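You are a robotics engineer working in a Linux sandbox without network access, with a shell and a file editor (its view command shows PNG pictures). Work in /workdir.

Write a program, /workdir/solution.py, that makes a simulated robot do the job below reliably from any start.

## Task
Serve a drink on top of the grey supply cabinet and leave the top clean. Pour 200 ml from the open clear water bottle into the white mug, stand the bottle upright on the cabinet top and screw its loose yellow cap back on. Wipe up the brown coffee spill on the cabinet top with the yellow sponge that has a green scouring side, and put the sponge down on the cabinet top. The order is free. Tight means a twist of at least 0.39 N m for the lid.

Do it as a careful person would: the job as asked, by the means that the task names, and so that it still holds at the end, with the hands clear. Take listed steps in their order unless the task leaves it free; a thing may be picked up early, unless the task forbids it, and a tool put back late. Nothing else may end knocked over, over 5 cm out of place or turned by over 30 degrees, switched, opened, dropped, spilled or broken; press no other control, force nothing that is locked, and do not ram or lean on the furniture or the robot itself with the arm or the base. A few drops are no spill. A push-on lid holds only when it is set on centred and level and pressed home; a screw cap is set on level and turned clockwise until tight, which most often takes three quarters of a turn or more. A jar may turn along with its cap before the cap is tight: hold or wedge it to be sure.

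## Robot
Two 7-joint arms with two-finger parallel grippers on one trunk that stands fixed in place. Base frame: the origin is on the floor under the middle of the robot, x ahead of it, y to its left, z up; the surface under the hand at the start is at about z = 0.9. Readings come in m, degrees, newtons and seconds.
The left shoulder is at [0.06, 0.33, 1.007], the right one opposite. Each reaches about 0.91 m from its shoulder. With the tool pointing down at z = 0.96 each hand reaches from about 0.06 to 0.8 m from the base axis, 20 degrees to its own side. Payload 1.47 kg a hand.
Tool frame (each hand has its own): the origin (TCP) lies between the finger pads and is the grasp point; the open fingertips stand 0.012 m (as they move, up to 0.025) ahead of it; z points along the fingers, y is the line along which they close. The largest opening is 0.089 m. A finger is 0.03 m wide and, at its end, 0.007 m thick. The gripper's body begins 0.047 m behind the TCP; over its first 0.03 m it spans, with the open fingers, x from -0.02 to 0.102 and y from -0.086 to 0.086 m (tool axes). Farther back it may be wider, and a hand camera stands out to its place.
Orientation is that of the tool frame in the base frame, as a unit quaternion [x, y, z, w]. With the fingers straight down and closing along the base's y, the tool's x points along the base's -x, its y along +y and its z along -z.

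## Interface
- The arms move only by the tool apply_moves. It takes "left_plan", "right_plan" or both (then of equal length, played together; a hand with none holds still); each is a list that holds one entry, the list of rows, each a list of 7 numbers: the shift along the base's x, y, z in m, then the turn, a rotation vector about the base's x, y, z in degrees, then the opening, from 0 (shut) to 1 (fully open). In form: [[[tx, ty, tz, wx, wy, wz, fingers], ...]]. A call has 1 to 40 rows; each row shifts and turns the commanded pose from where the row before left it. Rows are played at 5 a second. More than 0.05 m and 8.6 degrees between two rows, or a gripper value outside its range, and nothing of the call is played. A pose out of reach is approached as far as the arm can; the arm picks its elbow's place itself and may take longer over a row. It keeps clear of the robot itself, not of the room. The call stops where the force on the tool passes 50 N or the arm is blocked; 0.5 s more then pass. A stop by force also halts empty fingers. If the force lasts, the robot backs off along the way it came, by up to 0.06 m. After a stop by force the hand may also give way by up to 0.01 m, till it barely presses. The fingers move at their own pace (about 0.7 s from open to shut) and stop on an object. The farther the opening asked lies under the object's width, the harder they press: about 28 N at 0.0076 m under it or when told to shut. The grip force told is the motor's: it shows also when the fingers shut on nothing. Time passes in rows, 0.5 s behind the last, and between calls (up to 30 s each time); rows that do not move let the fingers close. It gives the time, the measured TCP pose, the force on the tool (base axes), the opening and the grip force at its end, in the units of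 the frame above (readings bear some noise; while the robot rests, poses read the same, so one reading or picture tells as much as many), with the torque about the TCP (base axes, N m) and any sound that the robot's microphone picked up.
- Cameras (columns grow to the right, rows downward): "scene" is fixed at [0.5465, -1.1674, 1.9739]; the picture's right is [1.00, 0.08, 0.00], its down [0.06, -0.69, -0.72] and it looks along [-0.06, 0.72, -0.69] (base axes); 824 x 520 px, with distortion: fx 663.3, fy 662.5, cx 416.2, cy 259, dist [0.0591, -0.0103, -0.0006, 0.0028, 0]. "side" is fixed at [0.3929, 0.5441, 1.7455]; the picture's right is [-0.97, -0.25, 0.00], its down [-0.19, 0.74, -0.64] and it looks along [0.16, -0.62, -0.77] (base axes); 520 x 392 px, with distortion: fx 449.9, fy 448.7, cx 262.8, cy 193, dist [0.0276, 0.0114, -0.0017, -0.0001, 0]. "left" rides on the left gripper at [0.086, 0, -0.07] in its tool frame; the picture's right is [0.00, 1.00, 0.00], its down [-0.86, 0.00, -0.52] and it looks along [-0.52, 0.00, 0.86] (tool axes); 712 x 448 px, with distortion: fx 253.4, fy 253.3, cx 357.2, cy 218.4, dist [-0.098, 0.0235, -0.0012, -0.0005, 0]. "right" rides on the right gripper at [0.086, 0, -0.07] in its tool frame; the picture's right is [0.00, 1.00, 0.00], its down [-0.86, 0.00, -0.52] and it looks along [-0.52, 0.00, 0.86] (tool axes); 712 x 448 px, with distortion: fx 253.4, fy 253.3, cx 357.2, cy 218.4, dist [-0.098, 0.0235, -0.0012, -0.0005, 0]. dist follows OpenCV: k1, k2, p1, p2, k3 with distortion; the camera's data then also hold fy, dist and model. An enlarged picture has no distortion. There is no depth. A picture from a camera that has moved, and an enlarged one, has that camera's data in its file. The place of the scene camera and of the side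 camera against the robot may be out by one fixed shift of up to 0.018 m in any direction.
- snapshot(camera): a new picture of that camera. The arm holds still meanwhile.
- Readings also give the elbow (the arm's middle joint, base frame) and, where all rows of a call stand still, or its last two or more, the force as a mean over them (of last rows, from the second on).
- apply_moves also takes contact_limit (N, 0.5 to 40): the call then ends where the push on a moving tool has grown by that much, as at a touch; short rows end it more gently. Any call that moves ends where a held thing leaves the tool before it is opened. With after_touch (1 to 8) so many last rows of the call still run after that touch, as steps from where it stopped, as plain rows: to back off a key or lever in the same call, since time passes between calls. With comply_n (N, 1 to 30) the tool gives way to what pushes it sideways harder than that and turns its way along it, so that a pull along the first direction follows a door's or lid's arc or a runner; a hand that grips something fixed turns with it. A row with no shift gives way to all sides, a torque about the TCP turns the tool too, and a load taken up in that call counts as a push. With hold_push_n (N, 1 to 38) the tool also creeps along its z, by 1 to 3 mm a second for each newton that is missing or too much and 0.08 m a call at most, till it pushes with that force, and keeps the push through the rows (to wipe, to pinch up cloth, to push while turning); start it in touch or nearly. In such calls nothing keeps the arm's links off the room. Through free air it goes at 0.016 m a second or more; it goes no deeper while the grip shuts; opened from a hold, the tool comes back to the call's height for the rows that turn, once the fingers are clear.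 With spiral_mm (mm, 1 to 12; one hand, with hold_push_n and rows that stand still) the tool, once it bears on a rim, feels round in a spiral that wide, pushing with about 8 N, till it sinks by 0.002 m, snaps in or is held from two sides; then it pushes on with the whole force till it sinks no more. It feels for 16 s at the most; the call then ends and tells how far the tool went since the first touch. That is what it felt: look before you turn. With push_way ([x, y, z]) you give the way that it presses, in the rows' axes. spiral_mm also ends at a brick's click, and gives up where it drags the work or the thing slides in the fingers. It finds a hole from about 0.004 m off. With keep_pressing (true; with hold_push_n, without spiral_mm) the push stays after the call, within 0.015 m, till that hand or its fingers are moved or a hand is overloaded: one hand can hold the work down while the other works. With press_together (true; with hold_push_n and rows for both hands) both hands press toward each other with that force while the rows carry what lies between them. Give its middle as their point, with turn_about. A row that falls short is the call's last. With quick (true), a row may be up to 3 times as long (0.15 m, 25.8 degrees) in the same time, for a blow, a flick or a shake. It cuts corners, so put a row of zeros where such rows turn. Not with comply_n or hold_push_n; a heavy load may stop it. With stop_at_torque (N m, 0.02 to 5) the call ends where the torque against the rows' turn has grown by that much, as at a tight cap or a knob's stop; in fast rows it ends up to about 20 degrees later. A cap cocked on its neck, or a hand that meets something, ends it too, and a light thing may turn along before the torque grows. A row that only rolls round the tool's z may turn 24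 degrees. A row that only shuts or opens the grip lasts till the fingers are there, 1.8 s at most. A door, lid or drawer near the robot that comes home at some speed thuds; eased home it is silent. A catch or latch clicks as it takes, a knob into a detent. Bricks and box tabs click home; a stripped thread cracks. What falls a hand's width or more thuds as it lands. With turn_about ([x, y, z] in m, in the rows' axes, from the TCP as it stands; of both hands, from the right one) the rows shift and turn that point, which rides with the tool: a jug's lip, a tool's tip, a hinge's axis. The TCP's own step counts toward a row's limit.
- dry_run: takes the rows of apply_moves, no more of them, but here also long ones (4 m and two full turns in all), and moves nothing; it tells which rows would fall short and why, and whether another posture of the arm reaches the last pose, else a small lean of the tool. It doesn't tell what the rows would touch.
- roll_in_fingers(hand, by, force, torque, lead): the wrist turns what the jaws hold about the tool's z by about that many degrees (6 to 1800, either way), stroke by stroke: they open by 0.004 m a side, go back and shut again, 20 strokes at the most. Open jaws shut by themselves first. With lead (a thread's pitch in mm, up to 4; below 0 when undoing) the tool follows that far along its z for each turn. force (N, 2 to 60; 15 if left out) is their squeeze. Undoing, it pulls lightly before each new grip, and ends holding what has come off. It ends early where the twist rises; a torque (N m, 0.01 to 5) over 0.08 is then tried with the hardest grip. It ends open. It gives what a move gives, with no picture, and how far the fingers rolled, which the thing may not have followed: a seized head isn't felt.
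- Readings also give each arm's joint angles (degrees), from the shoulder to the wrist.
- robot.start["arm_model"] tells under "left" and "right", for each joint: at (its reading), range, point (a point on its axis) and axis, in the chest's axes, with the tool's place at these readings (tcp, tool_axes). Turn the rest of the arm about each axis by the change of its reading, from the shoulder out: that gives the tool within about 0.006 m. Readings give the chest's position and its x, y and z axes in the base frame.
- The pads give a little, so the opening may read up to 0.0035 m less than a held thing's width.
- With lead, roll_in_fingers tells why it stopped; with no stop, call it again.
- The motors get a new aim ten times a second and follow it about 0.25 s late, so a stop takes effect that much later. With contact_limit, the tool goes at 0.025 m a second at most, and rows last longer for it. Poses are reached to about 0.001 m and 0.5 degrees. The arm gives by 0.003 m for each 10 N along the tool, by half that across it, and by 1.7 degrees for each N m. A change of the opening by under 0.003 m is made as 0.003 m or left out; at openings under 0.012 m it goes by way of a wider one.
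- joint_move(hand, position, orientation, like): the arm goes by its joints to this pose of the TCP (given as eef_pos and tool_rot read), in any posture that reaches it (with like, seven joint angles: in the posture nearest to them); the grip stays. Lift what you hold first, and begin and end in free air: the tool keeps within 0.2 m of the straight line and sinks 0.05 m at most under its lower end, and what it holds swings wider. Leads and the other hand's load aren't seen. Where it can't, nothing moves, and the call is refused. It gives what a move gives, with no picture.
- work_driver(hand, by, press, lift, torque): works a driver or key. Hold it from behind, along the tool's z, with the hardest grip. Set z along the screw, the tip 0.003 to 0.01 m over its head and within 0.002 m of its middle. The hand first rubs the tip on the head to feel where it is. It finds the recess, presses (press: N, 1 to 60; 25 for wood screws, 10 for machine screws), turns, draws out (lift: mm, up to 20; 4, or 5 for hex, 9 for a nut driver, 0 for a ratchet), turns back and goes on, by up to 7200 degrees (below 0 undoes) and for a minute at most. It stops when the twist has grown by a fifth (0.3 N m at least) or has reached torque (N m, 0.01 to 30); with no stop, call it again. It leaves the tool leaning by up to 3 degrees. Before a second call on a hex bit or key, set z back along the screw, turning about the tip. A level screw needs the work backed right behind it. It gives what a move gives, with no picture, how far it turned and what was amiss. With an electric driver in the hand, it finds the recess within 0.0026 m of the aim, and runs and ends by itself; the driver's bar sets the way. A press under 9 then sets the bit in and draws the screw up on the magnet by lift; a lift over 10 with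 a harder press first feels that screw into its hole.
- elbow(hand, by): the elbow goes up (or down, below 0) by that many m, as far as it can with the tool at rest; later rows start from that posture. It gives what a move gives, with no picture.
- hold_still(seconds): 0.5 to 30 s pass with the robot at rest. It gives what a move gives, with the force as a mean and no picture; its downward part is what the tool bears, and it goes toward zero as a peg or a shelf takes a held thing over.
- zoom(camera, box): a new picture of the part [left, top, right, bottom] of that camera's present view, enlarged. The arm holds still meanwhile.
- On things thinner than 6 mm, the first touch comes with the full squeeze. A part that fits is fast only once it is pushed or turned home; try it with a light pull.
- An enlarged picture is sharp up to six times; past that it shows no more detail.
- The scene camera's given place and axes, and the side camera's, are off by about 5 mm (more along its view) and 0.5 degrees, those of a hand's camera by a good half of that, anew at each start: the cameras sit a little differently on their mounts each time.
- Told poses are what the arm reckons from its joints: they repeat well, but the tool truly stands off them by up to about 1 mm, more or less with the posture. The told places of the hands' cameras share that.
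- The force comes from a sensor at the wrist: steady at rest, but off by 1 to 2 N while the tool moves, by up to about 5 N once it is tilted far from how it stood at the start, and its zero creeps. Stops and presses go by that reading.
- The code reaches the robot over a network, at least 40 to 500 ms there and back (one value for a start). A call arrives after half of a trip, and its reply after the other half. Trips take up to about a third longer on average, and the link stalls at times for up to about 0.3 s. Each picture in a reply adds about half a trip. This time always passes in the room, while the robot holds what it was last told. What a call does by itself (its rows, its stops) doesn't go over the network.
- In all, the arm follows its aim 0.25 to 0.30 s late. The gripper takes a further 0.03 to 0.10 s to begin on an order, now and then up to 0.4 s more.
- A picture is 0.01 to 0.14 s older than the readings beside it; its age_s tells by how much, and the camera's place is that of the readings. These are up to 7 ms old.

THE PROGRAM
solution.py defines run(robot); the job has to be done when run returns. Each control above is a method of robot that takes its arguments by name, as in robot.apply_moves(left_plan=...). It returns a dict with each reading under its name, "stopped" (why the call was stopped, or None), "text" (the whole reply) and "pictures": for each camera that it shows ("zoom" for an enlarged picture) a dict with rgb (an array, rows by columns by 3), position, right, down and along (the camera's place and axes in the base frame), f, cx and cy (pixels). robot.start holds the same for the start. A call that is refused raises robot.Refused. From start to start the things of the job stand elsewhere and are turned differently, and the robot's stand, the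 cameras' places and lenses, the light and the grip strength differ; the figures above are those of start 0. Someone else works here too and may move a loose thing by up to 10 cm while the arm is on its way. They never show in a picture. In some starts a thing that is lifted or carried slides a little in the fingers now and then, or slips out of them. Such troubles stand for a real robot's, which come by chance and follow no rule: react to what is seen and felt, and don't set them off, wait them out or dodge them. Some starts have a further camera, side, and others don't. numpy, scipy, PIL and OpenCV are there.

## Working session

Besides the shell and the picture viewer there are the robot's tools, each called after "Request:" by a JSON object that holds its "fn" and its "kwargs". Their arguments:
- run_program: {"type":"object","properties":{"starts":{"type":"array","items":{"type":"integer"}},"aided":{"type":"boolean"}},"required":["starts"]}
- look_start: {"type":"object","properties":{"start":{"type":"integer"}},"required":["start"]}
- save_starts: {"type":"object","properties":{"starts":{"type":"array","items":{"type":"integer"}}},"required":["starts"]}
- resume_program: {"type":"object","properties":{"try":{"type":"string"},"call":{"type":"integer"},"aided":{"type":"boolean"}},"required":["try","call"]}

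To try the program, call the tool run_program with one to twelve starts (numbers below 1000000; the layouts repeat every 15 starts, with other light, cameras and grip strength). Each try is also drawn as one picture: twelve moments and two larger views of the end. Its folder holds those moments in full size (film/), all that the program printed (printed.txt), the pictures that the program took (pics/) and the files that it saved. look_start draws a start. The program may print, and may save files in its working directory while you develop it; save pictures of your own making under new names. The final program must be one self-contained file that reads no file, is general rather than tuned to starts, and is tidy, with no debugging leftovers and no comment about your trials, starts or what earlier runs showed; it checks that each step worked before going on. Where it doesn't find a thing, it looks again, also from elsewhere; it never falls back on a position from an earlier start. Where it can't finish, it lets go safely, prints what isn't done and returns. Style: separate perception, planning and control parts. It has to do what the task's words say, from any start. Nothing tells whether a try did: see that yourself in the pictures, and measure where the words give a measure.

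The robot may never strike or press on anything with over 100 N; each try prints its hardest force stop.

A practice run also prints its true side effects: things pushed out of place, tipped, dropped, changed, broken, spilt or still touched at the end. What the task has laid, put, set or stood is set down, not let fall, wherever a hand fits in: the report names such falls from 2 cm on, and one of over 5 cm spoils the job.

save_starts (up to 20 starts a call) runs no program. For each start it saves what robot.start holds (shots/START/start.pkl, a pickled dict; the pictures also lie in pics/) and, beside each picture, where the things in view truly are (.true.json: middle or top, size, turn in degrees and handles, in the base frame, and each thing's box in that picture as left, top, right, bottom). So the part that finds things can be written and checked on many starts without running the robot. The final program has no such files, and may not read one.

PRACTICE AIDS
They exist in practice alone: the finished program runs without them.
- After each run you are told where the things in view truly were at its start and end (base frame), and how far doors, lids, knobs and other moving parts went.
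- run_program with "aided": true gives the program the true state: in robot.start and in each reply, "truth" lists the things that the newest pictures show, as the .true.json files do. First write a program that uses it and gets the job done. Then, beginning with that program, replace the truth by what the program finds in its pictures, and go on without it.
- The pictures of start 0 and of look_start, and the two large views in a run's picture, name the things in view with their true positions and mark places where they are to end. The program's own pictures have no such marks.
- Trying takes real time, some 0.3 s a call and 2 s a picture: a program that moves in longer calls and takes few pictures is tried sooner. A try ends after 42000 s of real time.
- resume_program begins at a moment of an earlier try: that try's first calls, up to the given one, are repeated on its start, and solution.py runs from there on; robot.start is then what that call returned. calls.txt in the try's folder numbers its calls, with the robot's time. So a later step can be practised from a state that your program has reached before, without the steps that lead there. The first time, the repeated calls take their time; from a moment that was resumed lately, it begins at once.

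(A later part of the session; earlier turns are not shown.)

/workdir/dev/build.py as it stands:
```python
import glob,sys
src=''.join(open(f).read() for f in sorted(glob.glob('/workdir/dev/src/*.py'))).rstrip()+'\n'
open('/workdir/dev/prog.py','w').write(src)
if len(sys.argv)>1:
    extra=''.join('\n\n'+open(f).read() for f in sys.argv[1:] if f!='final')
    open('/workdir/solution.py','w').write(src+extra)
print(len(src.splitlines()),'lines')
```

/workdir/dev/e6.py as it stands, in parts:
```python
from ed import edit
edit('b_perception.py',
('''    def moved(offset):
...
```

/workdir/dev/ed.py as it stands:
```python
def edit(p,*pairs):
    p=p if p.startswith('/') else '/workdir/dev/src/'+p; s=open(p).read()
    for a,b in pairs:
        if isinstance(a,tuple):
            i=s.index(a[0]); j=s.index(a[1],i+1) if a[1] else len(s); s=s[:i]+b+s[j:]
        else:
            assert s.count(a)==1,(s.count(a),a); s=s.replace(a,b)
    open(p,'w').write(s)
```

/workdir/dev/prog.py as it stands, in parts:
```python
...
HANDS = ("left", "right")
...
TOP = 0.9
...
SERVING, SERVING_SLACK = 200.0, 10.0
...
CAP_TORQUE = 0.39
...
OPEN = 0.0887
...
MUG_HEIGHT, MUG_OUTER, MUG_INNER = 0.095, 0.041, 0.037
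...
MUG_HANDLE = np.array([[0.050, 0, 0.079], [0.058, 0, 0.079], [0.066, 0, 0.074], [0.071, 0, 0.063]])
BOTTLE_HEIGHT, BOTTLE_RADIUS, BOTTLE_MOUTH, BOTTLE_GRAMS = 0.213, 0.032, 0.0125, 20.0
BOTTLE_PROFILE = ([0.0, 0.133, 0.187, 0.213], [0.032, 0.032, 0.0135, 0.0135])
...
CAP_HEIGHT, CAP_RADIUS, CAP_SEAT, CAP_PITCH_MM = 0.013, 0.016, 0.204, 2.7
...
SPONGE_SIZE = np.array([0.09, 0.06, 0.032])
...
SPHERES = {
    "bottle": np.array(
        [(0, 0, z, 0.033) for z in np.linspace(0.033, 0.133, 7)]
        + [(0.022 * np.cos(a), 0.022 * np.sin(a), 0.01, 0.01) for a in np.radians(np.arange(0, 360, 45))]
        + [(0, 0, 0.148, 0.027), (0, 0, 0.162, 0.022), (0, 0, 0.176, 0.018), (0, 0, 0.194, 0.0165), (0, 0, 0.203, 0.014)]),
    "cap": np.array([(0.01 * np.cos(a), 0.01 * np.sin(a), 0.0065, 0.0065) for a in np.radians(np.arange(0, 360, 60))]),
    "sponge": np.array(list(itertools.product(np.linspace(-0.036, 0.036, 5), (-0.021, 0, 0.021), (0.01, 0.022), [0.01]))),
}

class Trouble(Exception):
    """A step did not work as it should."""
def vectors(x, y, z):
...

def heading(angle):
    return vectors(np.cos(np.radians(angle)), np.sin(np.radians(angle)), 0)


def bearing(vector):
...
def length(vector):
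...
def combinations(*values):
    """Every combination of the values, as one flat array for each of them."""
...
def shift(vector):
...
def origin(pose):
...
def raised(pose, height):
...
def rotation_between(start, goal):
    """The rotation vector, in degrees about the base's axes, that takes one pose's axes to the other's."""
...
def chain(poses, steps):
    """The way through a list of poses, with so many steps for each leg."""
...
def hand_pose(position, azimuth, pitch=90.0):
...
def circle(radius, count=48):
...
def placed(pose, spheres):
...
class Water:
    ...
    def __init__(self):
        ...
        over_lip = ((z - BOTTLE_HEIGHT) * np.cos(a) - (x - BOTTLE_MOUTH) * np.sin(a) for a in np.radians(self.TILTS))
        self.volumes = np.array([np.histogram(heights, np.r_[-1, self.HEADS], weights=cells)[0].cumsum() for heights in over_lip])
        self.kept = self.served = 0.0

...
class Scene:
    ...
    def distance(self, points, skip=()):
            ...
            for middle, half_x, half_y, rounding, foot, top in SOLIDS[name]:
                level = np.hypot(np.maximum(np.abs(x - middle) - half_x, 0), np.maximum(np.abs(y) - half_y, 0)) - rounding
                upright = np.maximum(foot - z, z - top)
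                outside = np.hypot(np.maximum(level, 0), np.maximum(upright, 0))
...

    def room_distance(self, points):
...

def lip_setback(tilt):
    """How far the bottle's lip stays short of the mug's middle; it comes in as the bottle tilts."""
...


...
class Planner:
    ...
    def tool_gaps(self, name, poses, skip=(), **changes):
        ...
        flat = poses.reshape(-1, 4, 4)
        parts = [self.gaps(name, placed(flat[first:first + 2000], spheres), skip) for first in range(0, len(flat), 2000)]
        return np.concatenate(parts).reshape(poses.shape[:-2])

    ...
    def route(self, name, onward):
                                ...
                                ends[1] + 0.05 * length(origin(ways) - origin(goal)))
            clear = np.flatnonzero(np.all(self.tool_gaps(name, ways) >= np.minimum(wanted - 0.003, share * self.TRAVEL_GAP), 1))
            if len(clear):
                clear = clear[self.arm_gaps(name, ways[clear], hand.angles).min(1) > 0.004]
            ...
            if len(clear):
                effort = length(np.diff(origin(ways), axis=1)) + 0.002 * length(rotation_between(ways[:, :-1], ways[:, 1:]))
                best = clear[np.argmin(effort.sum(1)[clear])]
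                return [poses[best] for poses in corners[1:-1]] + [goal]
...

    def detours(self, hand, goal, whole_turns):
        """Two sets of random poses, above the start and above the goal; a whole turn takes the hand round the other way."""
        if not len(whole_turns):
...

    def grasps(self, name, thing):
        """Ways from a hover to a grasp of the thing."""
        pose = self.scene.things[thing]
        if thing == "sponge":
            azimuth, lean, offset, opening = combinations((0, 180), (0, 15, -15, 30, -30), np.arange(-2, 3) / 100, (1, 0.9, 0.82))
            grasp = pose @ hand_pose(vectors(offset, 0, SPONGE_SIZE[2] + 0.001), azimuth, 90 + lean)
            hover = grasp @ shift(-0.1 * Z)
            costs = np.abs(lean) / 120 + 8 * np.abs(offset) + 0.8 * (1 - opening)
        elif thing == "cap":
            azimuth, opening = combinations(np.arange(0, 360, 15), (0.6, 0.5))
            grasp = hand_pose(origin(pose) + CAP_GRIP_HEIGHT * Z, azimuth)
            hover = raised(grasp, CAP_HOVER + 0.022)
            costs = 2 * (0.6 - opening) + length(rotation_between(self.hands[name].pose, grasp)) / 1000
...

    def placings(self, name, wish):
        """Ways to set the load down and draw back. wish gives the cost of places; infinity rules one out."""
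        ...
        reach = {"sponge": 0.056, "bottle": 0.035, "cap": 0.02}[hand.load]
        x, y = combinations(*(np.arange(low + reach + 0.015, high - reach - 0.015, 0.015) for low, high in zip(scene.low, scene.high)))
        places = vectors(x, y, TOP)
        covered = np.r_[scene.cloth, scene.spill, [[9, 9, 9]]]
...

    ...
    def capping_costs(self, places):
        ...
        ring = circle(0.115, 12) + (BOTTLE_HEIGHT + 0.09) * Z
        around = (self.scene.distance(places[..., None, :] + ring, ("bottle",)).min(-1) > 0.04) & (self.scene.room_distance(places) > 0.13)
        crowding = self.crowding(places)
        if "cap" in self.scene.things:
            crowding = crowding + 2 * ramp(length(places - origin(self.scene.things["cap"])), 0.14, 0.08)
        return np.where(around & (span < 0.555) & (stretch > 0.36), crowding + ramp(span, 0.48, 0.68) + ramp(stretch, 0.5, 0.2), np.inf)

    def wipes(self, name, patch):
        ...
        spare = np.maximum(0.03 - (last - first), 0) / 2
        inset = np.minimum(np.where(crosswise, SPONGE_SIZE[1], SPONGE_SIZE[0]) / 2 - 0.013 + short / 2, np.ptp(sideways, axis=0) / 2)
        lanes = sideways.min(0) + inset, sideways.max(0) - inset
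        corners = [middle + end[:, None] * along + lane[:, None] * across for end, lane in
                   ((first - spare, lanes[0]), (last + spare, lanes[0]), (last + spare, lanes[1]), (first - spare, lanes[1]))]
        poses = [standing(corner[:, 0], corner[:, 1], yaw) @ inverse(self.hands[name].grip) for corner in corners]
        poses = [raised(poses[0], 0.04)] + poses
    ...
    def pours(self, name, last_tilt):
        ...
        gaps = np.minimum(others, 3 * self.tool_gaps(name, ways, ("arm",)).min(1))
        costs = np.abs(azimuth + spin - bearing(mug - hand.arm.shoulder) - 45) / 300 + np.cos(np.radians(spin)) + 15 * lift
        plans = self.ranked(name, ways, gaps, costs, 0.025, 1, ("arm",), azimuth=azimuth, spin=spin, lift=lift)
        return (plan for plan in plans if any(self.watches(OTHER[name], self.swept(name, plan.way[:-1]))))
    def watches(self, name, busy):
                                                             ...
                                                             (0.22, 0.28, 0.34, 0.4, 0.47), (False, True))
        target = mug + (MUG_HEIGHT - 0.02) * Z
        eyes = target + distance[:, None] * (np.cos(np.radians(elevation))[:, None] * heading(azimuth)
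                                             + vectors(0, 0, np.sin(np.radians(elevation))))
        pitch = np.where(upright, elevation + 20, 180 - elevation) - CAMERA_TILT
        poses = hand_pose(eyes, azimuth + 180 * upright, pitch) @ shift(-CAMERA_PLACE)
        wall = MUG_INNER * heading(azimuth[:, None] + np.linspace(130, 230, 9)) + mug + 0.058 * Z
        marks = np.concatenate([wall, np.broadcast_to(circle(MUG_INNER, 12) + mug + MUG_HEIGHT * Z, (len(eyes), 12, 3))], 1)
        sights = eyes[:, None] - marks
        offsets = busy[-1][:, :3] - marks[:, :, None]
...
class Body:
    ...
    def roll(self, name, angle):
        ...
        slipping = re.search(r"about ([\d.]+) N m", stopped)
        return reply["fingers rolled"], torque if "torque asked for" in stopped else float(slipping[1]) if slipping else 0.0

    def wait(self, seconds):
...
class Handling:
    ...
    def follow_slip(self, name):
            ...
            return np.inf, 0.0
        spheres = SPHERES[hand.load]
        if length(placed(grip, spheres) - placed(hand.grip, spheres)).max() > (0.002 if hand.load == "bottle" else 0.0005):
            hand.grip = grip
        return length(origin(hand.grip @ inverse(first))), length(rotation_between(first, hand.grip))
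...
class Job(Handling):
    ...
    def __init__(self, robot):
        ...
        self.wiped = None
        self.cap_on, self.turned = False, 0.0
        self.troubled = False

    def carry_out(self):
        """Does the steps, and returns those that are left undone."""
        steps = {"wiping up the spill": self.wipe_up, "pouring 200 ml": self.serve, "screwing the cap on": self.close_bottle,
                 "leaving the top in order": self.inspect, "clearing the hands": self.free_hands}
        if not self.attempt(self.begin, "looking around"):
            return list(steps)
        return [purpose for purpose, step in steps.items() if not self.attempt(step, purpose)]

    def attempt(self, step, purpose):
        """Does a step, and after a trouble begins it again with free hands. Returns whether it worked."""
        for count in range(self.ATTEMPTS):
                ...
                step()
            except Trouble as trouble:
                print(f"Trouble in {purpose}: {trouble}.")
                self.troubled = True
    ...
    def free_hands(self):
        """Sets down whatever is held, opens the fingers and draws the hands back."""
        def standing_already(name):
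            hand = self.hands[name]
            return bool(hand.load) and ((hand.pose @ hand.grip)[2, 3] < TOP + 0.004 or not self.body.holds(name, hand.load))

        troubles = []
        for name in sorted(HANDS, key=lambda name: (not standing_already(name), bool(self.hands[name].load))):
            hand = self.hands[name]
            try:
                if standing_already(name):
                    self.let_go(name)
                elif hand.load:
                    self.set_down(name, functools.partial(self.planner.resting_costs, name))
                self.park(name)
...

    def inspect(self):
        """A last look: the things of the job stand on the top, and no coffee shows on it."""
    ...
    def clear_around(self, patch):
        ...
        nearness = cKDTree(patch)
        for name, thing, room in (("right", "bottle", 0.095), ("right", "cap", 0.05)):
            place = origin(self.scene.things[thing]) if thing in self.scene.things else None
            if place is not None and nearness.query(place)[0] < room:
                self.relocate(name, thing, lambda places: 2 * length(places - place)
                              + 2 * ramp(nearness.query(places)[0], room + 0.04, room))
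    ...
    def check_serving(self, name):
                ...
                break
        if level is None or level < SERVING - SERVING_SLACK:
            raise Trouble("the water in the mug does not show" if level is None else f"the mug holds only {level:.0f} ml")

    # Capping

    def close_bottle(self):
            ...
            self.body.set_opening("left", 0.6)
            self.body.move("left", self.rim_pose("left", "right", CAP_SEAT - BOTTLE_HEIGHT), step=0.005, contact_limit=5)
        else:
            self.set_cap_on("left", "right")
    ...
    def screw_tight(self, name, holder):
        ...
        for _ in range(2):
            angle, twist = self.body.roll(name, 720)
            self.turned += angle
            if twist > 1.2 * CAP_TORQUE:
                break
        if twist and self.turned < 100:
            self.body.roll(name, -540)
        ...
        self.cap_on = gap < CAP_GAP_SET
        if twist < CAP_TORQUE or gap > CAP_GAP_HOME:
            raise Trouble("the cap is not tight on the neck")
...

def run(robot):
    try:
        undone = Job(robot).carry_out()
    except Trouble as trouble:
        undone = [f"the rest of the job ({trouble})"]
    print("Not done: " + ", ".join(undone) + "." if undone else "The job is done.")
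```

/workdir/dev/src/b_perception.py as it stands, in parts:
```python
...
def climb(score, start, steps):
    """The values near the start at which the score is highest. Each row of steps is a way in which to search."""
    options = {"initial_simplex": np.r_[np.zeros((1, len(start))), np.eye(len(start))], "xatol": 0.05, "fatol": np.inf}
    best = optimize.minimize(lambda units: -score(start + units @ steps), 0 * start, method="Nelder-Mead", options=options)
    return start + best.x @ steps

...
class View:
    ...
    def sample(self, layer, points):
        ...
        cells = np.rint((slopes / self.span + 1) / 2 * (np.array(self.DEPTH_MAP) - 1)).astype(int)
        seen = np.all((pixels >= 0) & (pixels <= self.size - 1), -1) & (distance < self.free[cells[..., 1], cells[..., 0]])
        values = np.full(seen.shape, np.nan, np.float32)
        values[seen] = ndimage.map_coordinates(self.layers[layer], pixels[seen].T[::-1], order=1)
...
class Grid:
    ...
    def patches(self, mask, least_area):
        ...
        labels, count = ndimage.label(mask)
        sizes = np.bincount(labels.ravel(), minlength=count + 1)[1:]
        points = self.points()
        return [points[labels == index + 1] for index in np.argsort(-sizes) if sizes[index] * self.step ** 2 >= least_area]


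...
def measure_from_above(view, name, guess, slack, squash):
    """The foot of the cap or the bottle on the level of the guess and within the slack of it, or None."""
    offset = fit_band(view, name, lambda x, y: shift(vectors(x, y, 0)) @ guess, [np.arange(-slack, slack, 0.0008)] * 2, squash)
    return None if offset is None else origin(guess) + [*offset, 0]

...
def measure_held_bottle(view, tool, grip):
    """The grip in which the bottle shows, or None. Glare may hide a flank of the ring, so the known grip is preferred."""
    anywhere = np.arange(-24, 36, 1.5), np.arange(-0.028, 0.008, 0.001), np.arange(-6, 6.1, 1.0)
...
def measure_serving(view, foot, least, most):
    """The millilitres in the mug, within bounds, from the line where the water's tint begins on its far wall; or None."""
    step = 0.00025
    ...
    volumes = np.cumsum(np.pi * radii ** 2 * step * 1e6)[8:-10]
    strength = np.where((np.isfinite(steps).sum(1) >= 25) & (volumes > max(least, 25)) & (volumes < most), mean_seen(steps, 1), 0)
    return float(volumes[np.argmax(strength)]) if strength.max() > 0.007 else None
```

```bash
cd /workdir/dev; cp prog.py ../keep/v9_prog.py; (time python t_plan.py 1 7 11) > /tmp/plan_old.txt 2>&1; cat > e7.py <<'EOF'
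from ed import edit
edit('a_models.py',
('BOTTLE_HEIGHT, BOTTLE_RADIUS, BOTTLE_MOUTH, BOTTLE_GRAMS = 0.213, 0.032, 0.0125, 20.0','BOTTLE_HEIGHT, BOTTLE_MOUTH, BOTTLE_GRAMS = 0.213, 0.0125, 20.0'),
('''        + [(0, 0, 0.148, 0.027), (0, 0, 0.162, 0.022), (0, 0, 0.176, 0.018), (0, 0, 0.194, 0.0165), (0, 0, 0.203, 0.014)]),
''','''        + [(0, 0, 0.148, 0.027), (0, 0, 0.162, 0.022), (0, 0, 0.176, 0.018)]
        + [(0, 0, 0.194, 0.0165), (0, 0, 0.203, 0.014)]),
'''),
('''    "sponge": np.array(list(itertools.product(np.linspace(-0.036, 0.036, 5), (-0.021, 0, 0.021), (0.01, 0.022), [0.01]))),
''','''    "sponge": np.array([*itertools.product(np.linspace(-0.036, 0.036, 5), (-0.021, 0, 0.021), (0.01, 0.022), [0.01])]),
'''),
('''        self.volumes = np.array([np.histogram(heights, np.r_[-1, self.HEADS], weights=cells)[0].cumsum() for heights in over_lip])
''','''        layers = [np.histogram(heights, np.r_[-1, self.HEADS], weights=cells)[0] for heights in over_lip]
        self.volumes = np.cumsum(layers, 1)
'''),
('''                level = np.hypot(np.maximum(np.abs(x - middle) - half_x, 0), np.maximum(np.abs(y) - half_y, 0)) - rounding
''','''                level = np.hypot(np.maximum(abs(x - middle) - half_x, 0), np.maximum(abs(y) - half_y, 0)) - rounding
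'''))
edit('b_perception.py',
('''    options = {"initial_simplex": np.r_[np.zeros((1, len(start))), np.eye(len(start))], "xatol": 0.05, "fatol": np.inf}
    best = optimize.minimize(lambda units: -score(start + units @ steps), 0 * start, method="Nelder-Mead", options=options)
''','''    simplex = np.r_[np.zeros((1, len(start))), np.eye(len(start))]
    best = optimize.minimize(lambda units: -score(start + units @ steps), simplex[0], method="Nelder-Mead",
                             options={"initial_simplex": simplex, "xatol": 0.05, "fatol": np.inf})
'''),
('''        seen = np.all((pixels >= 0) & (pixels <= self.size - 1), -1) & (distance < self.free[cells[..., 1], cells[..., 0]])
''','''        framed = np.all((pixels >= 0) & (pixels <= self.size - 1), -1)
        seen = framed & (distance < self.free[cells[..., 1], cells[..., 0]])
'''),
('''        sizes = np.bincount(labels.ravel(), minlength=count + 1)[1:]
        points = self.points()
        return [points[labels == index + 1] for index in np.argsort(-sizes) if sizes[index] * self.step ** 2 >= least_area]
''','''        areas = np.bincount(labels.ravel(), minlength=count + 1)[1:] * self.step ** 2
        points = self.points()
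        return [points[labels == index + 1] for index in np.argsort(-areas) if areas[index] >= least_area]
'''),
('''    offset = fit_band(view, name, lambda x, y: shift(vectors(x, y, 0)) @ guess, [np.arange(-slack, slack, 0.0008)] * 2, squash)
''','''    axes = [np.arange(-slack, slack, 0.0008)] * 2
    offset = fit_band(view, name, lambda x, y: shift(vectors(x, y, 0)) @ guess, axes, squash)
'''),
('''    """The grip in which the bottle shows, or None. Glare may hide a flank of the ring, so the known grip is preferred."""''',
 '''    """The grip in which the bottle shows, or None. As glare may hide part of the ring, the known grip comes first."""'''),
('''    """The millilitres in the mug, within bounds, from the line where the water's tint begins on its far wall; or None."""''',
 '''    """The millilitres in the mug, within bounds, from where the water's tint begins on its far wall; or None."""'''),
('''    strength = np.where((np.isfinite(steps).sum(1) >= 25) & (volumes > max(least, 25)) & (volumes < most), mean_seen(steps, 1), 0)
''','''    usable = (np.isfinite(steps).sum(1) >= 25) & (volumes > max(least, 25)) & (volumes < most)
    strength = np.where(usable, mean_seen(steps, 1), 0)
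'''))
edit('c_planning.py',
('''        parts = [self.gaps(name, placed(flat[first:first + 2000], spheres), skip) for first in range(0, len(flat), 2000)]
''','''        parts = [self.gaps(name, placed(part, spheres), skip) for part in np.array_split(flat, len(flat) // 2000 + 1)]
'''),
('''            clear = np.flatnonzero(np.all(self.tool_gaps(name, ways) >= np.minimum(wanted - 0.003, share * self.TRAVEL_GAP), 1))
''','''            needed = np.minimum(wanted - 0.003, share * self.TRAVEL_GAP)
            clear = np.flatnonzero(np.all(self.tool_gaps(name, ways) >= needed, 1))
'''),
('''                effort = length(np.diff(origin(ways), axis=1)) + 0.002 * length(rotation_between(ways[:, :-1], ways[:, 1:]))
''','''                swings = length(rotation_between(ways[:, :-1], ways[:, 1:]))
                effort = length(np.diff(origin(ways), axis=1)) + 0.002 * swings
'''),
('''"""Two sets of random poses, above the start and above the goal; a whole turn takes the hand round the other way."""''',
 '''"""Two sets of random poses, over the start and over the goal; a whole turn takes the hand the other way."""'''),
(('''    def grasps(self, name, thing):''','''    def placings('''),'''    def grasps(self, name, thing):
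        """Ways from a hover to a grasp of the thing."""
        propose = {"sponge": sponge_grasps, "cap": cap_grasps, "bottle": bottle_grasps}[thing]
        hover, grasp, opening, costs = propose(self.hands[name], self.scene.things[thing])
        approach, gaps = chain([hover, grasp], 4), np.zeros(len(grasp))
        for value in np.unique(opening):
            these = opening == value
            gaps[these] = self.tool_gaps(name, approach[these], (thing, "top"), width=value * OPEN).min(1)
        ways = np.stack([hover, grasp, raised(grasp, 0.04)], 1)
        return self.ranked(name, ways, gaps, costs, 0.018, skip=(thing,), opening=opening)

'''),
('''def lip_setback(tilt):''','''def sponge_grasps(hand, pose):
    """Hovers, grasps, openings and costs for taking the sponge across its width from above."""
    azimuth, lean, offset, opening = combinations((0, 180), (0, 15, -15, 30, -30), np.arange(-2, 3) / 100,
                                                  (1, 0.9, 0.82))
    grasp = pose @ hand_pose(vectors(offset, 0, SPONGE_SIZE[2] + 0.001), azimuth, 90 + lean)
    costs = np.abs(lean) / 120 + 8 * np.abs(offset) + 0.8 * (1 - opening)
    return grasp @ shift(-0.1 * Z), grasp, opening, costs + length(rotation_between(hand.pose, grasp)) / 10000


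def cap_grasps(hand, pose):
    """Hovers, grasps, openings and costs for taking the cap with the fingertips from straight above."""
    azimuth, opening = combinations(np.arange(0, 360, 15), (0.6, 0.5))
    grasp = hand_pose(origin(pose) + CAP_GRIP_HEIGHT * Z, azimuth)
    costs = 2 * (0.6 - opening) + length(rotation_between(hand.pose, grasp)) / 1000
    return raised(grasp, CAP_HOVER + 0.022), grasp, opening, costs


def bottle_grasps(hand, pose):
    """Hovers, grasps, openings and costs for taking the bottle from the side, just under its shoulder."""
    azimuth, pitch, height, slope, opening = combinations(np.arange(-10, 155, 5), (0, 10, 20), (0.114, 0.122),
                                                          (0, 30, 60), (1, 0.9))
    grasp = hand_pose(origin(pose) + vectors(0, 0, height), azimuth, pitch)
    natural = bearing(origin(pose) - hand.arm.shoulder) + 40
    costs = np.abs(azimuth - natural) / 400 + pitch / 70 + 6 * (height - 0.114) + slope / 600 + 1.5 * (1 - opening)
    return shift(0.1 * heading(azimuth + 180, slope)) @ grasp, grasp, opening, costs


def lip_setback(tilt):'''),
('''        x, y = combinations(*(np.arange(low + reach + 0.015, high - reach - 0.015, 0.015) for low, high in zip(scene.low, scene.high)))
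''','''        bounds = zip(scene.low + reach + 0.015, scene.high - reach - 0.015)
        x, y = combinations(*(np.arange(low, high, 0.015) for low, high in bounds))
'''),
('''        around = (self.scene.distance(places[..., None, :] + ring, ("bottle",)).min(-1) > 0.04) & (self.scene.room_distance(places) > 0.13)
''','''        headroom = self.scene.distance(places[..., None, :] + ring, ("bottle",)).min(-1)
        workable = (headroom > 0.04) & (self.scene.room_distance(places) > 0.13) & (span < 0.555) & (stretch > 0.36)
'''),
('''np.where(around & (span < 0.555) & (stretch > 0.36), crowding''','''np.where(workable, crowding'''),
('''        inset = np.minimum(np.where(crosswise, SPONGE_SIZE[1], SPONGE_SIZE[0]) / 2 - 0.013 + short / 2, np.ptp(sideways, axis=0) / 2)
        lanes = sideways.min(0) + inset, sideways.max(0) - inset
        corners = [middle + end[:, None] * along + lane[:, None] * across for end, lane in
                   ((first - spare, lanes[0]), (last + spare, lanes[0]), (last + spare, lanes[1]), (first - spare, lanes[1]))]
''','''        inset = np.minimum(SPONGE_SIZE[crosswise] / 2 - 0.013 + short / 2, np.ptp(sideways, axis=0) / 2)
        ends, lanes = (first - spare, last + spare), (sideways.min(0) + inset, sideways.max(0) - inset)
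        corners = [middle + ends[end][:, None] * along + lanes[lane][:, None] * across
                   for end, lane in ((0, 0), (1, 0), (1, 1), (0, 1))]
'''),
('''        costs = np.abs(azimuth + spin - bearing(mug - hand.arm.shoulder) - 45) / 300 + np.cos(np.radians(spin)) + 15 * lift
''','''        natural = bearing(mug - hand.arm.shoulder) + 45
        costs = np.abs(azimuth + spin - natural) / 300 + np.cos(np.radians(spin)) + 15 * lift
'''),
('''        target = mug + (MUG_HEIGHT - 0.02) * Z
        eyes = target + distance[:, None] * (np.cos(np.radians(elevation))[:, None] * heading(azimuth)
                                             + vectors(0, 0, np.sin(np.radians(elevation))))
''','''        eyes = mug + (MUG_HEIGHT - 0.02) * Z + distance[:, None] * heading(azimuth, elevation)
'''),
('''        marks = np.concatenate([wall, np.broadcast_to(circle(MUG_INNER, 12) + mug + MUG_HEIGHT * Z, (len(eyes), 12, 3))], 1)
''','''        rim = np.tile(circle(MUG_INNER, 12) + mug + MUG_HEIGHT * Z, (len(eyes), 1, 1))
        marks = np.concatenate([wall, rim], 1)
'''))
edit('a_models.py',('''def heading(angle):
    return vectors(np.cos(np.radians(angle)), np.sin(np.radians(angle)), 0)
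''','''def heading(azimuth, elevation=0.0):
    azimuth, elevation = np.radians(azimuth), np.radians(elevation)
    return vectors(np.cos(azimuth) * np.cos(elevation), np.sin(azimuth) * np.cos(elevation), np.sin(elevation))
'''))
edit('d_control.py',
('''        return reply["fingers rolled"], torque if "torque asked for" in stopped else float(slipping[1]) if slipping else 0.0
''','''        twist = torque if "torque asked for" in stopped else float(slipping[1]) if slipping else 0.0
        return reply["fingers rolled"], twist
'''),
('''        spheres = SPHERES[hand.load]
        if length(placed(grip, spheres) - placed(hand.grip, spheres)).max() > (0.002 if hand.load == "bottle" else 0.0005):
''','''        spheres, noise = SPHERES[hand.load], 0.002 if hand.load == "bottle" else 0.0005
        if length(placed(grip, spheres) - placed(hand.grip, spheres)).max() > noise:
'''))
edit('e_job.py',
('''        steps = {"wiping up the spill": self.wipe_up, "pouring 200 ml": self.serve, "screwing the cap on": self.close_bottle,
                 "leaving the top in order": self.inspect, "clearing the hands": self.free_hands}
''','''        steps = {
            "wiping up the spill": self.wipe_up,
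            "pouring 200 ml": self.serve,
            "screwing the cap on": self.close_bottle,
            "leaving the top in order": self.inspect,
            "clearing the hands": self.free_hands,
        }
'''),
('''        def standing_already(name):
            hand = self.hands[name]
            return bool(hand.load) and ((hand.pose @ hand.grip)[2, 3] < TOP + 0.004 or not self.body.holds(name, hand.load))

        troubles = []
        for name in sorted(HANDS, key=lambda name: (not standing_already(name), bool(self.hands[name].load))):
            hand = self.hands[name]
            try:
                if standing_already(name):
                    self.let_go(name)
                elif hand.load:
''','''        troubles = []
        for name in sorted(HANDS, key=lambda name: (not self.may_let_go(name), bool(self.hands[name].load))):
            try:
                if self.may_let_go(name):
                    self.let_go(name)
                elif self.hands[name].load:
'''),
('''    def inspect(self):''','''    def may_let_go(self, name):
        """Whether this hand has a load that stands on the top or has already left the fingers."""
        hand = self.hands[name]
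        if not hand.load:
            return False
        return (hand.pose @ hand.grip)[2, 3] < TOP + 0.004 or not self.body.holds(name, hand.load)

    def inspect(self):'''),
('''        for name, thing, room in (("right", "bottle", 0.095), ("right", "cap", 0.05)):''','''        for thing, room in (("bottle", 0.095), ("cap", 0.05)):'''),
('''                self.relocate(name, thing, lambda places''','''                self.relocate("right", thing, lambda places'''),
('''                break
        if level is None or level < SERVING - SERVING_SLACK:
            raise Trouble("the water in the mug does not show" if level is None else f"the mug holds only {level:.0f} ml")
''','''                break
        else:
            raise Trouble("the water in the mug does not show")
        if level < SERVING - SERVING_SLACK:
            raise Trouble(f"the mug holds only {level:.0f} ml")
'''),
('''            self.body.move("left", self.rim_pose("left", "right", CAP_SEAT - BOTTLE_HEIGHT), step=0.005, contact_limit=5)
''','''            around_cap = self.rim_pose("left", "right", CAP_SEAT - BOTTLE_HEIGHT)
            self.body.move("left", around_cap, step=0.005, contact_limit=5)
'''),
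('''        self.cap_on, self.turned = False, 0.0
''','''        self.cap_on, self.turned, self.twist = False, 0.0, 0.0
'''),
('''            angle, twist = self.body.roll(name, 720)
            self.turned += angle
            if twist > 1.2 * CAP_TORQUE:
                break
        if twist and self.turned < 100:''','''            angle, self.twist = self.body.roll(name, 720)
            self.turned += angle
            if self.twist > 1.2 * CAP_TORQUE:
                break
        if self.twist and self.turned < 100:'''),
('''        if twist < CAP_TORQUE or gap''','''        if self.twist < CAP_TORQUE or gap'''),
(('''def run(robot):''',None),'''def run(robot):
    job = Job(robot)
    undone = job.carry_out()
    if undone:
        print(f"Not done: {', '.join(undone)}.")
    else:
        print(f"Done: the top is clean, the mug holds {job.water.served:.0f} ml, "
              f"and the cap came tight at {job.twist:.2f} N m after {job.turned:.0f} degrees.")
'''))
EOF
python e7.py; python build.py; python lint.py; (time python t_plan.py 1 7 11) > /tmp/plan_new.txt 2>&1; diff /tmp/plan_old.txt /tmp/plan_new.txt | cut -c1-400;  awk 'length>120' prog.py
```

```text
1849 lines
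1849 lines; over 120: 0 over 130: []
1,2c1,2
< 1: sponge[0,1] [0.4  0.13 0.93] az-80 p75 [1.0] g17 0.1s; wipe[0,3] [ 0.42 -0.05  0.93] az30 p75 [] g17 0.2s; put[0,3] [0.37 0.09 0.93] az45 p75 [] g30 0.2s;
<    bottle[0,1] [ 0.54 -0.09  1.01] az65 p-0 [1.0] g75 0.1s; pour[0,1] [0.4  0.03 1.11] az111 p0 [30.0, 90.0, 0.0] g13 0.4s;[ 124  -36  -92  116   57   72 -113] [ 140  -32 -115  118   62   77  -30] watch[0,1] [0.5  0.23 1.03] az-90 p39 [] g70 0.1s;eye az90 el50 d0.22 [  56   -6  -63  120   46   76 -114]
---
> 1: sponge[0,1] [0.4  0.13 0.93] az-80 p75 [1.0] g17 0.1s; wipe[0,3] [ 0.42 -0.05  0.93] az30 p75 [] g17 0.3s; put[0,3] [0.37 0.09 0.93] az45 p75 [] g30 0.2s;
>    bottle[0,1] [ 0.54 -0.09  1.01] az65 p-0 [1.0] g75 0.2s; pour[0,1] [0.4  0.03 1.11] az111 p0 [30.0, 90.0, 0.0] g13 0.4s;[ 124  -36  -92  116   57   72 -113] [ 140  -32 -115  118   62   77  -30] watch[0,1] [0.5  0.23 1.03] az-90 p39 [] g70 0.1s;eye az90 el50 d0.22 [  56   -6  -63  120   46   76 -114]
5c5
<    bottle[0,1] [ 0.68 -0.08  1.01] az60 p-0 [1.0] g20 0.1s; pour[0,3] [0.44 0.01 1.11] az71 p0 [-10.0, 90.0, 0.0] g13 0.5s;[  87  -34  -54  139   97   36 -133] [103 -32 -77 142 102  42 -53] watch[0,1] [0.34 0.04 1.3 ] az-15 p55 [] g98 0.1s;eye az165 el66 d0.47 [  2 -36  30 100   7  77  19]
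---
>    bottle[0,1] [ 0.68 -0.08  1.01] az60 p-0 [1.0] g20 0.1s; pour[0,3] [0.44 0.01 1.11] az71 p0 [-10.0, 90.0, 0.0] g13 0.6s;[  87  -34  -54  139   97   36 -133] [103 -32 -77 142 102  42 -53] watch[0,1] [0.34 0.04 1.3 ] az-15 p55 [] g98 0.1s;eye az165 el66 d0.47 [  2 -36  30 100   7  77  19]
8,9c8,9
<    bottle[0,3] [ 0.5  -0.09  1.01] az70 p-0 [1.0] g30 0.2s; pour[0,3] [0.53 0.1  1.12] az41 p0 [-40.0, 90.0, 0.01] g5 0.5s;[  87    0  -45  116  161   27 -164] [ 77   8 -38 125 164  44 -65] watch[0,1] [0.46 0.19 1.3 ] az-45 p55 [] g93 0.1s;eye az135 el66 d0.47 [ 28 -24 -11  98  11  74 -29]
<    put[1,1] [0.35 0.05 1.01] az80 p-0 [] g44 0.6s; cap[0,3] [ 0.43 -0.07  0.93] az180 p90 [0.6] g50 0.2s; bottle[0,1] [0.35 0.05 1.01] az90 p-0 [1.0] g41 0.1s;
---
>    bottle[0,3] [ 0.5  -0.09  1.01] az70 p-0 [1.0] g30 0.2s; pour[0,3] [0.53 0.1  1.12] az41 p0 [-40.0, 90.0, 0.01] g5 0.5s;[  87    0  -45  116  161   27 -164] [ 77   8 -38 125 164  44 -65] watch[0,1] [0.46 0.19 1.3 ] az-45 p55 [] g93 0.0s;eye az135 el66 d0.47 [ 28 -24 -11  98  11  74 -29]
>    put[1,1] [0.35 0.05 1.01] az80 p-0 [] g44 0.5s; cap[0,3] [ 0.43 -0.07  0.93] az180 p90 [0.6] g50 0.2s; bottle[0,1] [0.35 0.05 1.01] az90 p-0 [1.0] g41 0.1s;
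11,13c11,13
< real	0m9.060s
< user	0m8.843s
< sys	0m0.384s
---
> real	0m9.720s
> user	0m9.502s
> sys	0m0.412s
```

```bash
cd /workdir/dev; python - <<'EOF'
from ed import edit
edit('e_job.py',('''            except Trouble as trouble:
                print(f"Trouble in''','''            except (Trouble, ValueError) as trouble:  # a fit to an odd picture may end in a ValueError
                print(f"Trouble in'''))
EOF
python build.py final; python lint.py; cp prog.py ../keep/v10_prog.py; cd ..; python -c "import solution"; rm -rf __pycache__
```

```text
1849 lines
1849 lines; over 120: 0 over 130: []
```

Request:
{"fn": "run_program", "kwargs": {"starts": [90,91,92,93,94,95,96,97,98,99]}}

```text
start 90: the program ran to its end; ended at 318 s after 237 calls; force stops 0; side effects: none; picture: runs/035_start90/film.png
truly, at the start (base frame, m): water bottle middle [0.696, -0.046, 1.006], turned 36.0 degrees; mug middle [0.527, 0.111, 0.947], turned 98.0 degrees; supply cabinet top top [0.523, -0.18, 0.9], turned -90.0 degrees; sponge middle [0.397, 0.094, 0.916]; spray bottle trigger middle [0.62, 0.147, 1.125], turned to -0.0 degrees (shut 0.0, open 20.0); lid middle [0.43, -0.12, 0.906], turned 90.0 degrees; spray bottle middle [0.62, 0.11, 1.035], turned -90.0 degrees; dust cloth middle [0.519, -0.349, 0.903], its own corners [[0.674, -0.508, 0.903], [0.677, -0.205, 0.903], [0.373, -0.197, 0.904], [0.371, -0.499, 0.904]], 100% lying open
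truly, at the end (base frame, m): water bottle middle [0.454, 0.008, 1.006], turned 94.0 degrees; mug middle [0.527, 0.111, 0.947], turned 98.0 degrees; supply cabinet top top [0.523, -0.18, 0.9], turned -90.0 degrees; sponge middle [0.369, 0.095, 0.916]; lid middle [0.454, 0.008, 1.11], turned -104.0 degrees; spray bottle trigger middle [0.62, 0.147, 1.125], turned to -0.0 degrees (shut 0.0, open 20.0); dust cloth middle [0.519, -0.349, 0.903], its own corners [[0.674, -0.508, 0.903], [0.677, -0.205, 0.903], [0.373, -0.197, 0.904], [0.371, -0.499, 0.904]], 100% lying open
truly, parts that move: spray bottle trigger turns from 0 (shut) to 20 (open) degrees: -0 at the start, -0 to -0 on the way, -0 at the end
Done: the top is clean, the mug holds 205 ml, and the cap came tight at 0.57 N m after 219 degrees.

start 91: the program ran to its end; ended at 336 s after 229 calls; force stops 0; side effects: none; picture: runs/035_start91/film.png
truly, at the start (base frame, m): water bottle middle [0.537, -0.092, 1.006], turned 162.0 degrees; mug middle [0.501, 0.105, 0.947], turned 88.0 degrees; supply cabinet top top [0.523, -0.18, 0.9], turned -90.0 degrees; sponge middle [0.4, 0.11, 0.916]; spray bottle trigger middle [0.62, 0.147, 1.125], turned to -0.0 degrees (shut 0.0, open 20.0); spray bottle middle [0.62, 0.11, 1.035], turned -90.0 degrees; lid middle [0.43, -0.12, 0.906], turned 90.0 degrees
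truly, at the end (base frame, m): water bottle middle [0.411, 0.013, 1.006], turned -169.0 degrees; mug middle [0.501, 0.105, 0.947], turned 88.0 degrees; supply cabinet top top [0.523, -0.18, 0.9], turned -90.0 degrees; sponge middle [0.371, 0.11, 0.916]; lid middle [0.411, 0.013, 1.11], turned 70.0 degrees; spray bottle trigger middle [0.62, 0.147, 1.125], turned to -0.0 degrees (shut 0.0, open 20.0); dust cloth middle [0.519, -0.349, 0.903], its own corners [[0.675, -0.507, 0.903], [0.677, -0.205, 0.903], [0.373, -0.197, 0.904], [0.371, -0.499, 0.904]], 100% lying open
truly, parts that move: spray bottle trigger turns from 0 (shut) to 20 (open) degrees: -0 at the start, -0 to -0 on the way, -0 at the end
Done: the top is clean, the mug holds 199 ml, and the cap came tight at 0.57 N m after 219 degrees.

start 92: the program ran to its end; ended at 389 s after 253 calls; force stops 0; side effects: none; picture: runs/035_start92/film.png
truly, at the start (base frame, m): water bottle middle [0.691, -0.049, 1.006], turned 106.0 degrees; mug middle [0.576, -0.058, 0.947], turned 93.0 degrees; supply cabinet top top [0.523, -0.18, 0.9], turned -90.0 degrees; sponge middle [0.388, 0.1, 0.916]; spray bottle trigger middle [0.62, 0.147, 1.125], turned to -0.0 degrees (shut 0.0, open 20.0); lid middle [0.43, -0.12, 0.906], turned 90.0 degrees; spray bottle middle [0.62, 0.11, 1.035], turned -90.0 degrees
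truly, at the end (base frame, m): water bottle middle [0.42, 0.017, 1.006], turned 127.0 degrees; mug middle [0.576, -0.058, 0.947], turned 93.0 degrees; supply cabinet top top [0.523, -0.18, 0.9], turned -90.0 degrees; sponge middle [0.384, 0.108, 0.916]; lid middle [0.42, 0.017, 1.11], turned 73.0 degrees; spray bottle trigger middle [0.62, 0.147, 1.125], turned to -0.0 degrees (shut 0.0, open 20.0); dust cloth middle [0.519, -0.349, 0.903], its own corners [[0.674, -0.508, 0.903], [0.677, -0.205, 0.903], [0.373, -0.197, 0.904], [0.371, -0.499, 0.904]], 100% lying open
truly, parts that move: spray bottle trigger turns from 0 (shut) to 20 (open) degrees: -0 at the start, -0 to -0 on the way, -0 at the end
Done: the top is clean, the mug holds 199 ml, and the cap came tight at 0.57 N m after 219 degrees.

start 93: the program ran to its end; ended at 424 s after 283 calls; force stops 0; side effects: none; picture: runs/035_start93/film.png
truly, at the start (base frame, m): water bottle middle [0.559, -0.098, 1.006], turned -87.0 degrees; mug middle [0.711, -0.028, 0.947], turned 79.0 degrees; supply cabinet top top [0.573, -0.18, 0.9], turned -90.0 degrees; sponge middle [0.449, 0.095, 0.916]; spray bottle trigger middle [0.67, 0.147, 1.125], turned to -0.0 degrees (shut 0.0, open 20.0); spray bottle middle [0.67, 0.11, 1.035], turned -90.0 degrees; lid middle [0.48, -0.12, 0.906], turned 90.0 degrees
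truly, at the end (base frame, m): water bottle middle [0.396, 0.005, 1.006], turned -81.0 degrees; mug middle [0.711, -0.028, 0.947], turned 79.0 degrees; supply cabinet top top [0.573, -0.18, 0.9], turned -90.0 degrees; sponge middle [0.446, 0.109, 0.916]; lid middle [0.396, 0.005, 1.11], turned 61.0 degrees; spray bottle trigger middle [0.67, 0.147, 1.125], turned to -0.0 degrees (shut 0.0, open 20.0)
truly, parts that move: spray bottle trigger turns from 0 (shut) to 20 (open) degrees: -0 at the start, -0 to -0 on the way, -0 at the end
Done: the top is clean, the mug holds 202 ml, and the cap came tight at 0.57 N m after 221 degrees.

start 94: the program ran to its end; ended at 366 s after 258 calls; force stops 0; side effects: none; picture: runs/035_start94/film.png
truly, at the start (base frame, m): water bottle middle [0.556, -0.09, 1.006], turned -102.0 degrees; mug middle [0.737, -0.064, 0.947], turned 7.0 degrees; supply cabinet top top [0.573, -0.18, 0.9], turned -90.0 degrees; sponge middle [0.449, 0.124, 0.916]; lid middle [0.48, -0.12, 0.906], turned 90.0 degrees; spray bottle trigger middle [0.67, 0.147, 1.125], turned to -0.0 degrees (shut 0.0, open 20.0); dust cloth middle [0.569, -0.349, 0.903], its own corners [[0.725, -0.507, 0.903], [0.727, -0.205, 0.903], [0.423, -0.197, 0.904], [0.421, -0.499, 0.904]], 100% lying open
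truly, at the end (base frame, m): water bottle middle [0.399, -0.014, 1.006], turned -98.0 degrees; mug middle [0.737, -0.064, 0.947], turned 7.0 degrees; supply cabinet top top [0.573, -0.18, 0.9], turned -90.0 degrees; sponge middle [0.449, 0.112, 0.916]; lid middle [0.399, -0.014, 1.11], turned 63.0 degrees; spray bottle trigger middle [0.67, 0.147, 1.125], turned to -0.0 degrees (shut 0.0, open 20.0)
truly, parts that move: spray bottle trigger turns from 0 (shut) to 20 (open) degrees: -0 at the start, -0 to -0 on the way, -0 at the end
Done: the top is clean, the mug holds 197 ml, and the cap came tight at 0.57 N m after 219 degrees.

start 95: the program ran to its end; ended at 285 s after 209 calls; force stops 0; side effects: water bottle/cap is still touched; picture: runs/035_start95/film.png
truly, at the start (base frame, m): water bottle middle [0.555, -0.19, 1.006], turned 52.0 degrees; mug middle [0.53, -0.012, 0.947], turned 90.0 degrees; supply cabinet top top [0.523, -0.23, 0.9], turned -90.0 degrees; sponge middle [0.381, 0.065, 0.916]; spray bottle trigger middle [0.62, 0.097, 1.125], turned to -0.0 degrees (shut 0.0, open 20.0); lid middle [0.43, -0.17, 0.906], turned 90.0 degrees; spray bottle middle [0.62, 0.06, 1.035], turned -90.0 degrees; dust cloth middle [0.519, -0.399, 0.903], its own corners [[0.674, -0.558, 0.903], [0.677, -0.255, 0.903], [0.373, -0.247, 0.904], [0.371, -0.549, 0.904]], 100% lying open
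truly, at the end (base frame, m): water bottle middle [0.346, -0.051, 1.006], turned 87.0 degrees; mug middle [0.53, -0.012, 0.947], turned 90.0 degrees; supply cabinet top top [0.523, -0.23, 0.9], turned -90.0 degrees; sponge middle [0.383, 0.057, 0.916]; lid middle [0.336, -0.01, 1.154], turned -92.0 degrees; spray bottle trigger middle [0.62, 0.097, 1.125], turned to -0.0 degrees (shut 0.0, open 20.0); spray bottle middle [0.62, 0.06, 1.035], turned -90.0 degrees; dust cloth middle [0.519, -0.399, 0.903], its own corners [[0.674, -0.558, 0.903], [0.677, -0.255, 0.903], [0.373, -0.247, 0.904], [0.371, -0.549, 0.904]], 100% lying open
truly, parts that move: spray bottle trigger turns from 0 (shut) to 20 (open) degrees: -0 at the start, -0 to -0 on the way, -0 at the end
Trouble in screwing the cap on: the left hand did not arrive: it is out of reach.
Trouble in screwing the cap on: the left hand has no way to a place for the cap.
Trouble in screwing the cap on: the left hand has no way to a place for the cap.
Trouble in screwing the cap on: the left hand has no way to a place for the cap.
Trouble in screwing the cap on: the left hand has no way to a place for the cap.
Trouble in screwing the cap on: the left hand has no way to a place for the cap.
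Trouble in screwing the cap on: the left hand has no way to a place for the cap.
Trouble in screwing the cap on: the left hand has no way to a place for the cap.
Trouble in leaving the top in order: the left hand has no way to a place for the cap.
Trouble in leaving the top in order: the left hand has no way to a place for the cap.
Trouble in leaving the top in order: the left hand has no way to a place for the cap.
Trouble in leaving the top in order: the left hand has no way to a place for the cap.
Trouble in leaving the top in order: the left hand has no way to a place for the cap.
Trouble in leaving the top in order: the left hand has no way to a place for the cap.
Trouble in leaving the top in order: the left hand has no way to a place for the cap.
Trouble in leaving the top in order: the left hand has no way to a place for the cap.
Trouble in clearing the hands: the left hand has no way to a place for the cap.
Trouble in clearing the hands: the left hand has no way to a place for the cap.
Trouble in clearing the hands: the left hand has no way to a place for the cap.
Trouble in clearing the hands: the left hand has no way to a place for the cap.
Trouble in clearing the hands: the left hand has no way to a place for the cap.
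Trouble in clearing the hands: the left hand has no way to a place for the cap.
Trouble in clearing the hands: the left hand has no way to a place for the cap.
Trouble in clearing the hands: the left hand has no way to a place for the cap.
Not done: screwing the cap on, leaving the top in order, clearing the hands.

start 96: the program ran to its end; ended at 384 s after 269 calls; force stops 0; side effects: none; picture: runs/035_start96/film.png
truly, at the start (base frame, m): water bottle middle [0.513, -0.129, 1.006], turned 38.0 degrees; mug middle [0.682, -0.044, 0.947], turned -95.0 degrees; supply cabinet top top [0.523, -0.18, 0.9], turned -90.0 degrees; sponge middle [0.4, 0.11, 0.916]; spray bottle trigger middle [0.62, 0.147, 1.125], turned to -0.0 degrees (shut 0.0, open 20.0); lid middle [0.43, -0.12, 0.906], turned 90.0 degrees; spray bottle middle [0.62, 0.11, 1.035], turned -90.0 degrees; dust cloth middle [0.519, -0.349, 0.903], its own corners [[0.675, -0.507, 0.903], [0.677, -0.205, 0.903], [0.373, -0.197, 0.904], [0.371, -0.499, 0.904]], 100% lying open
truly, at the end (base frame, m): water bottle middle [0.349, 0.0, 1.006], turned 65.0 degrees; mug middle [0.682, -0.044, 0.947], turned -95.0 degrees; supply cabinet top top [0.523, -0.18, 0.9], turned -90.0 degrees; sponge middle [0.402, 0.108, 0.916]; lid middle [0.349, 0.0, 1.11], turned 61.0 degrees; spray bottle trigger middle [0.62, 0.147, 1.125], turned to -0.0 degrees (shut 0.0, open 20.0); dust cloth middle [0.519, -0.349, 0.903], its own corners [[0.675, -0.507, 0.903], [0.677, -0.205, 0.903], [0.373, -0.197, 0.904], [0.371, -0.499, 0.904]], 100% lying open
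truly, parts that move: spray bottle trigger turns from 0 (shut) to 20 (open) degrees: -0 at the start, -0 to -0 on the way, -0 at the end
Done: the top is clean, the mug holds 204 ml, and the cap came tight at 0.57 N m after 230 degrees.

start 97: the program ran to its end; ended at 328 s after 264 calls; force stops 0; side effects: none; picture: runs/035_start97/film.png
truly, at the start (base frame, m): water bottle middle [0.677, -0.079, 1.006], turned -11.0 degrees; mug middle [0.56, -0.03, 0.947], turned -57.0 degrees; supply cabinet top top [0.523, -0.18, 0.9], turned -90.0 degrees; sponge middle [0.406, 0.1, 0.916]; spray bottle trigger middle [0.62, 0.147, 1.125], turned to -0.0 degrees (shut 0.0, open 20.0); spray bottle middle [0.62, 0.11, 1.035], turned -90.0 degrees; lid middle [0.43, -0.12, 0.906], turned 90.0 degrees
truly, at the end (base frame, m): water bottle middle [0.347, -0.02, 1.006], turned 11.0 degrees; mug middle [0.56, -0.03, 0.947], turned -57.0 degrees; supply cabinet top top [0.523, -0.18, 0.9], turned -90.0 degrees; sponge middle [0.397, 0.109, 0.916]; lid middle [0.347, -0.02, 1.11], turned 36.0 degrees; spray bottle trigger middle [0.62, 0.147, 1.125], turned to -0.0 degrees (shut 0.0, open 20.0); dust cloth middle [0.519, -0.349, 0.903], its own corners [[0.674, -0.508, 0.903], [0.677, -0.205, 0.903], [0.373, -0.197, 0.904], [0.371, -0.499, 0.904]], 100% lying open
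truly, parts that move: spray bottle trigger turns from 0 (shut) to 20 (open) degrees: -0 at the start, -0 to -0 on the way, -0 at the end
Done: the top is clean, the mug holds 197 ml, and the cap came tight at 0.57 N m after 272 degrees.

start 98: the program ran to its end; ended at 424 s after 258 calls; force stops 0; side effects: none; picture: runs/035_start98/film.png
truly, at the start (base frame, m): water bottle middle [0.333, -0.136, 1.006], turned -175.0 degrees; mug middle [0.68, -0.098, 0.947], turned -85.0 degrees; supply cabinet top top [0.523, -0.23, 0.9], turned -90.0 degrees; sponge middle [0.394, 0.064, 0.916]; spray bottle trigger middle [0.62, 0.097, 1.125], turned to -0.0 degrees (shut 0.0, open 20.0); spray bottle middle [0.62, 0.06, 1.035], turned -90.0 degrees; lid middle [0.43, -0.17, 0.906], turned 90.0 degrees
truly, at the end (base frame, m): water bottle middle [0.44, -0.034, 1.006], turned -175.0 degrees; mug middle [0.68, -0.098, 0.947], turned -85.0 degrees; supply cabinet top top [0.523, -0.23, 0.9], turned -90.0 degrees; sponge middle [0.383, 0.061, 0.916]; lid middle [0.44, -0.034, 1.11], turned -112.0 degrees; spray bottle trigger middle [0.62, 0.097, 1.125], turned to -0.0 degrees (shut 0.0, open 20.0); dust cloth middle [0.519, -0.399, 0.903], its own corners [[0.674, -0.558, 0.903], [0.677, -0.255, 0.903], [0.373, -0.247, 0.904], [0.371, -0.549, 0.904]], 100% lying open
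truly, parts that move: spray bottle trigger turns from 0 (shut) to 20 (open) degrees: -0 at the start, -0 to -0 on the way, -0 at the end
Done: the top is clean, the mug holds 206 ml, and the cap came tight at 0.57 N m after 220 degrees.

start 99: the program ran to its end; ended at 338 s after 220 calls; force stops 0; side effects: none; picture: runs/035_start99/film.png
truly, at the start (base frame, m): water bottle middle [0.634, -0.135, 1.006], turned -112.0 degrees; mug middle [0.58, 0.038, 0.947], turned 90.0 degrees; supply cabinet top top [0.573, -0.18, 0.9], turned -90.0 degrees; sponge middle [0.45, 0.11, 0.916]; spray bottle trigger middle [0.67, 0.147, 1.125], turned to -0.0 degrees (shut 0.0, open 20.0); lid middle [0.48, -0.12, 0.906], turned 90.0 degrees; spray bottle middle [0.67, 0.11, 1.035], turned -90.0 degrees; dust cloth middle [0.569, -0.349, 0.903], its own corners [[0.725, -0.507, 0.903], [0.727, -0.205, 0.903], [0.423, -0.197, 0.904], [0.421, -0.499, 0.904]], 100% lying open
truly, at the end (base frame, m): water bottle middle [0.396, -0.013, 1.006], turned -80.0 degrees; mug middle [0.58, 0.038, 0.947], turned 90.0 degrees; supply cabinet top top [0.573, -0.18, 0.9], turned -90.0 degrees; sponge middle [0.446, 0.11, 0.916]; lid middle [0.396, -0.013, 1.11], turned 68.0 degrees; spray bottle trigger middle [0.67, 0.147, 1.125], turned to -0.0 degrees (shut 0.0, open 20.0)
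truly, parts that move: spray bottle trigger turns from 0 (shut) to 20 (open) degrees: -0 at the start, -0 to -0 on the way, -0 at the end
Done: the top is clean, the mug holds 195 ml, and the cap came tight at 0.57 N m after 218 degrees.
```

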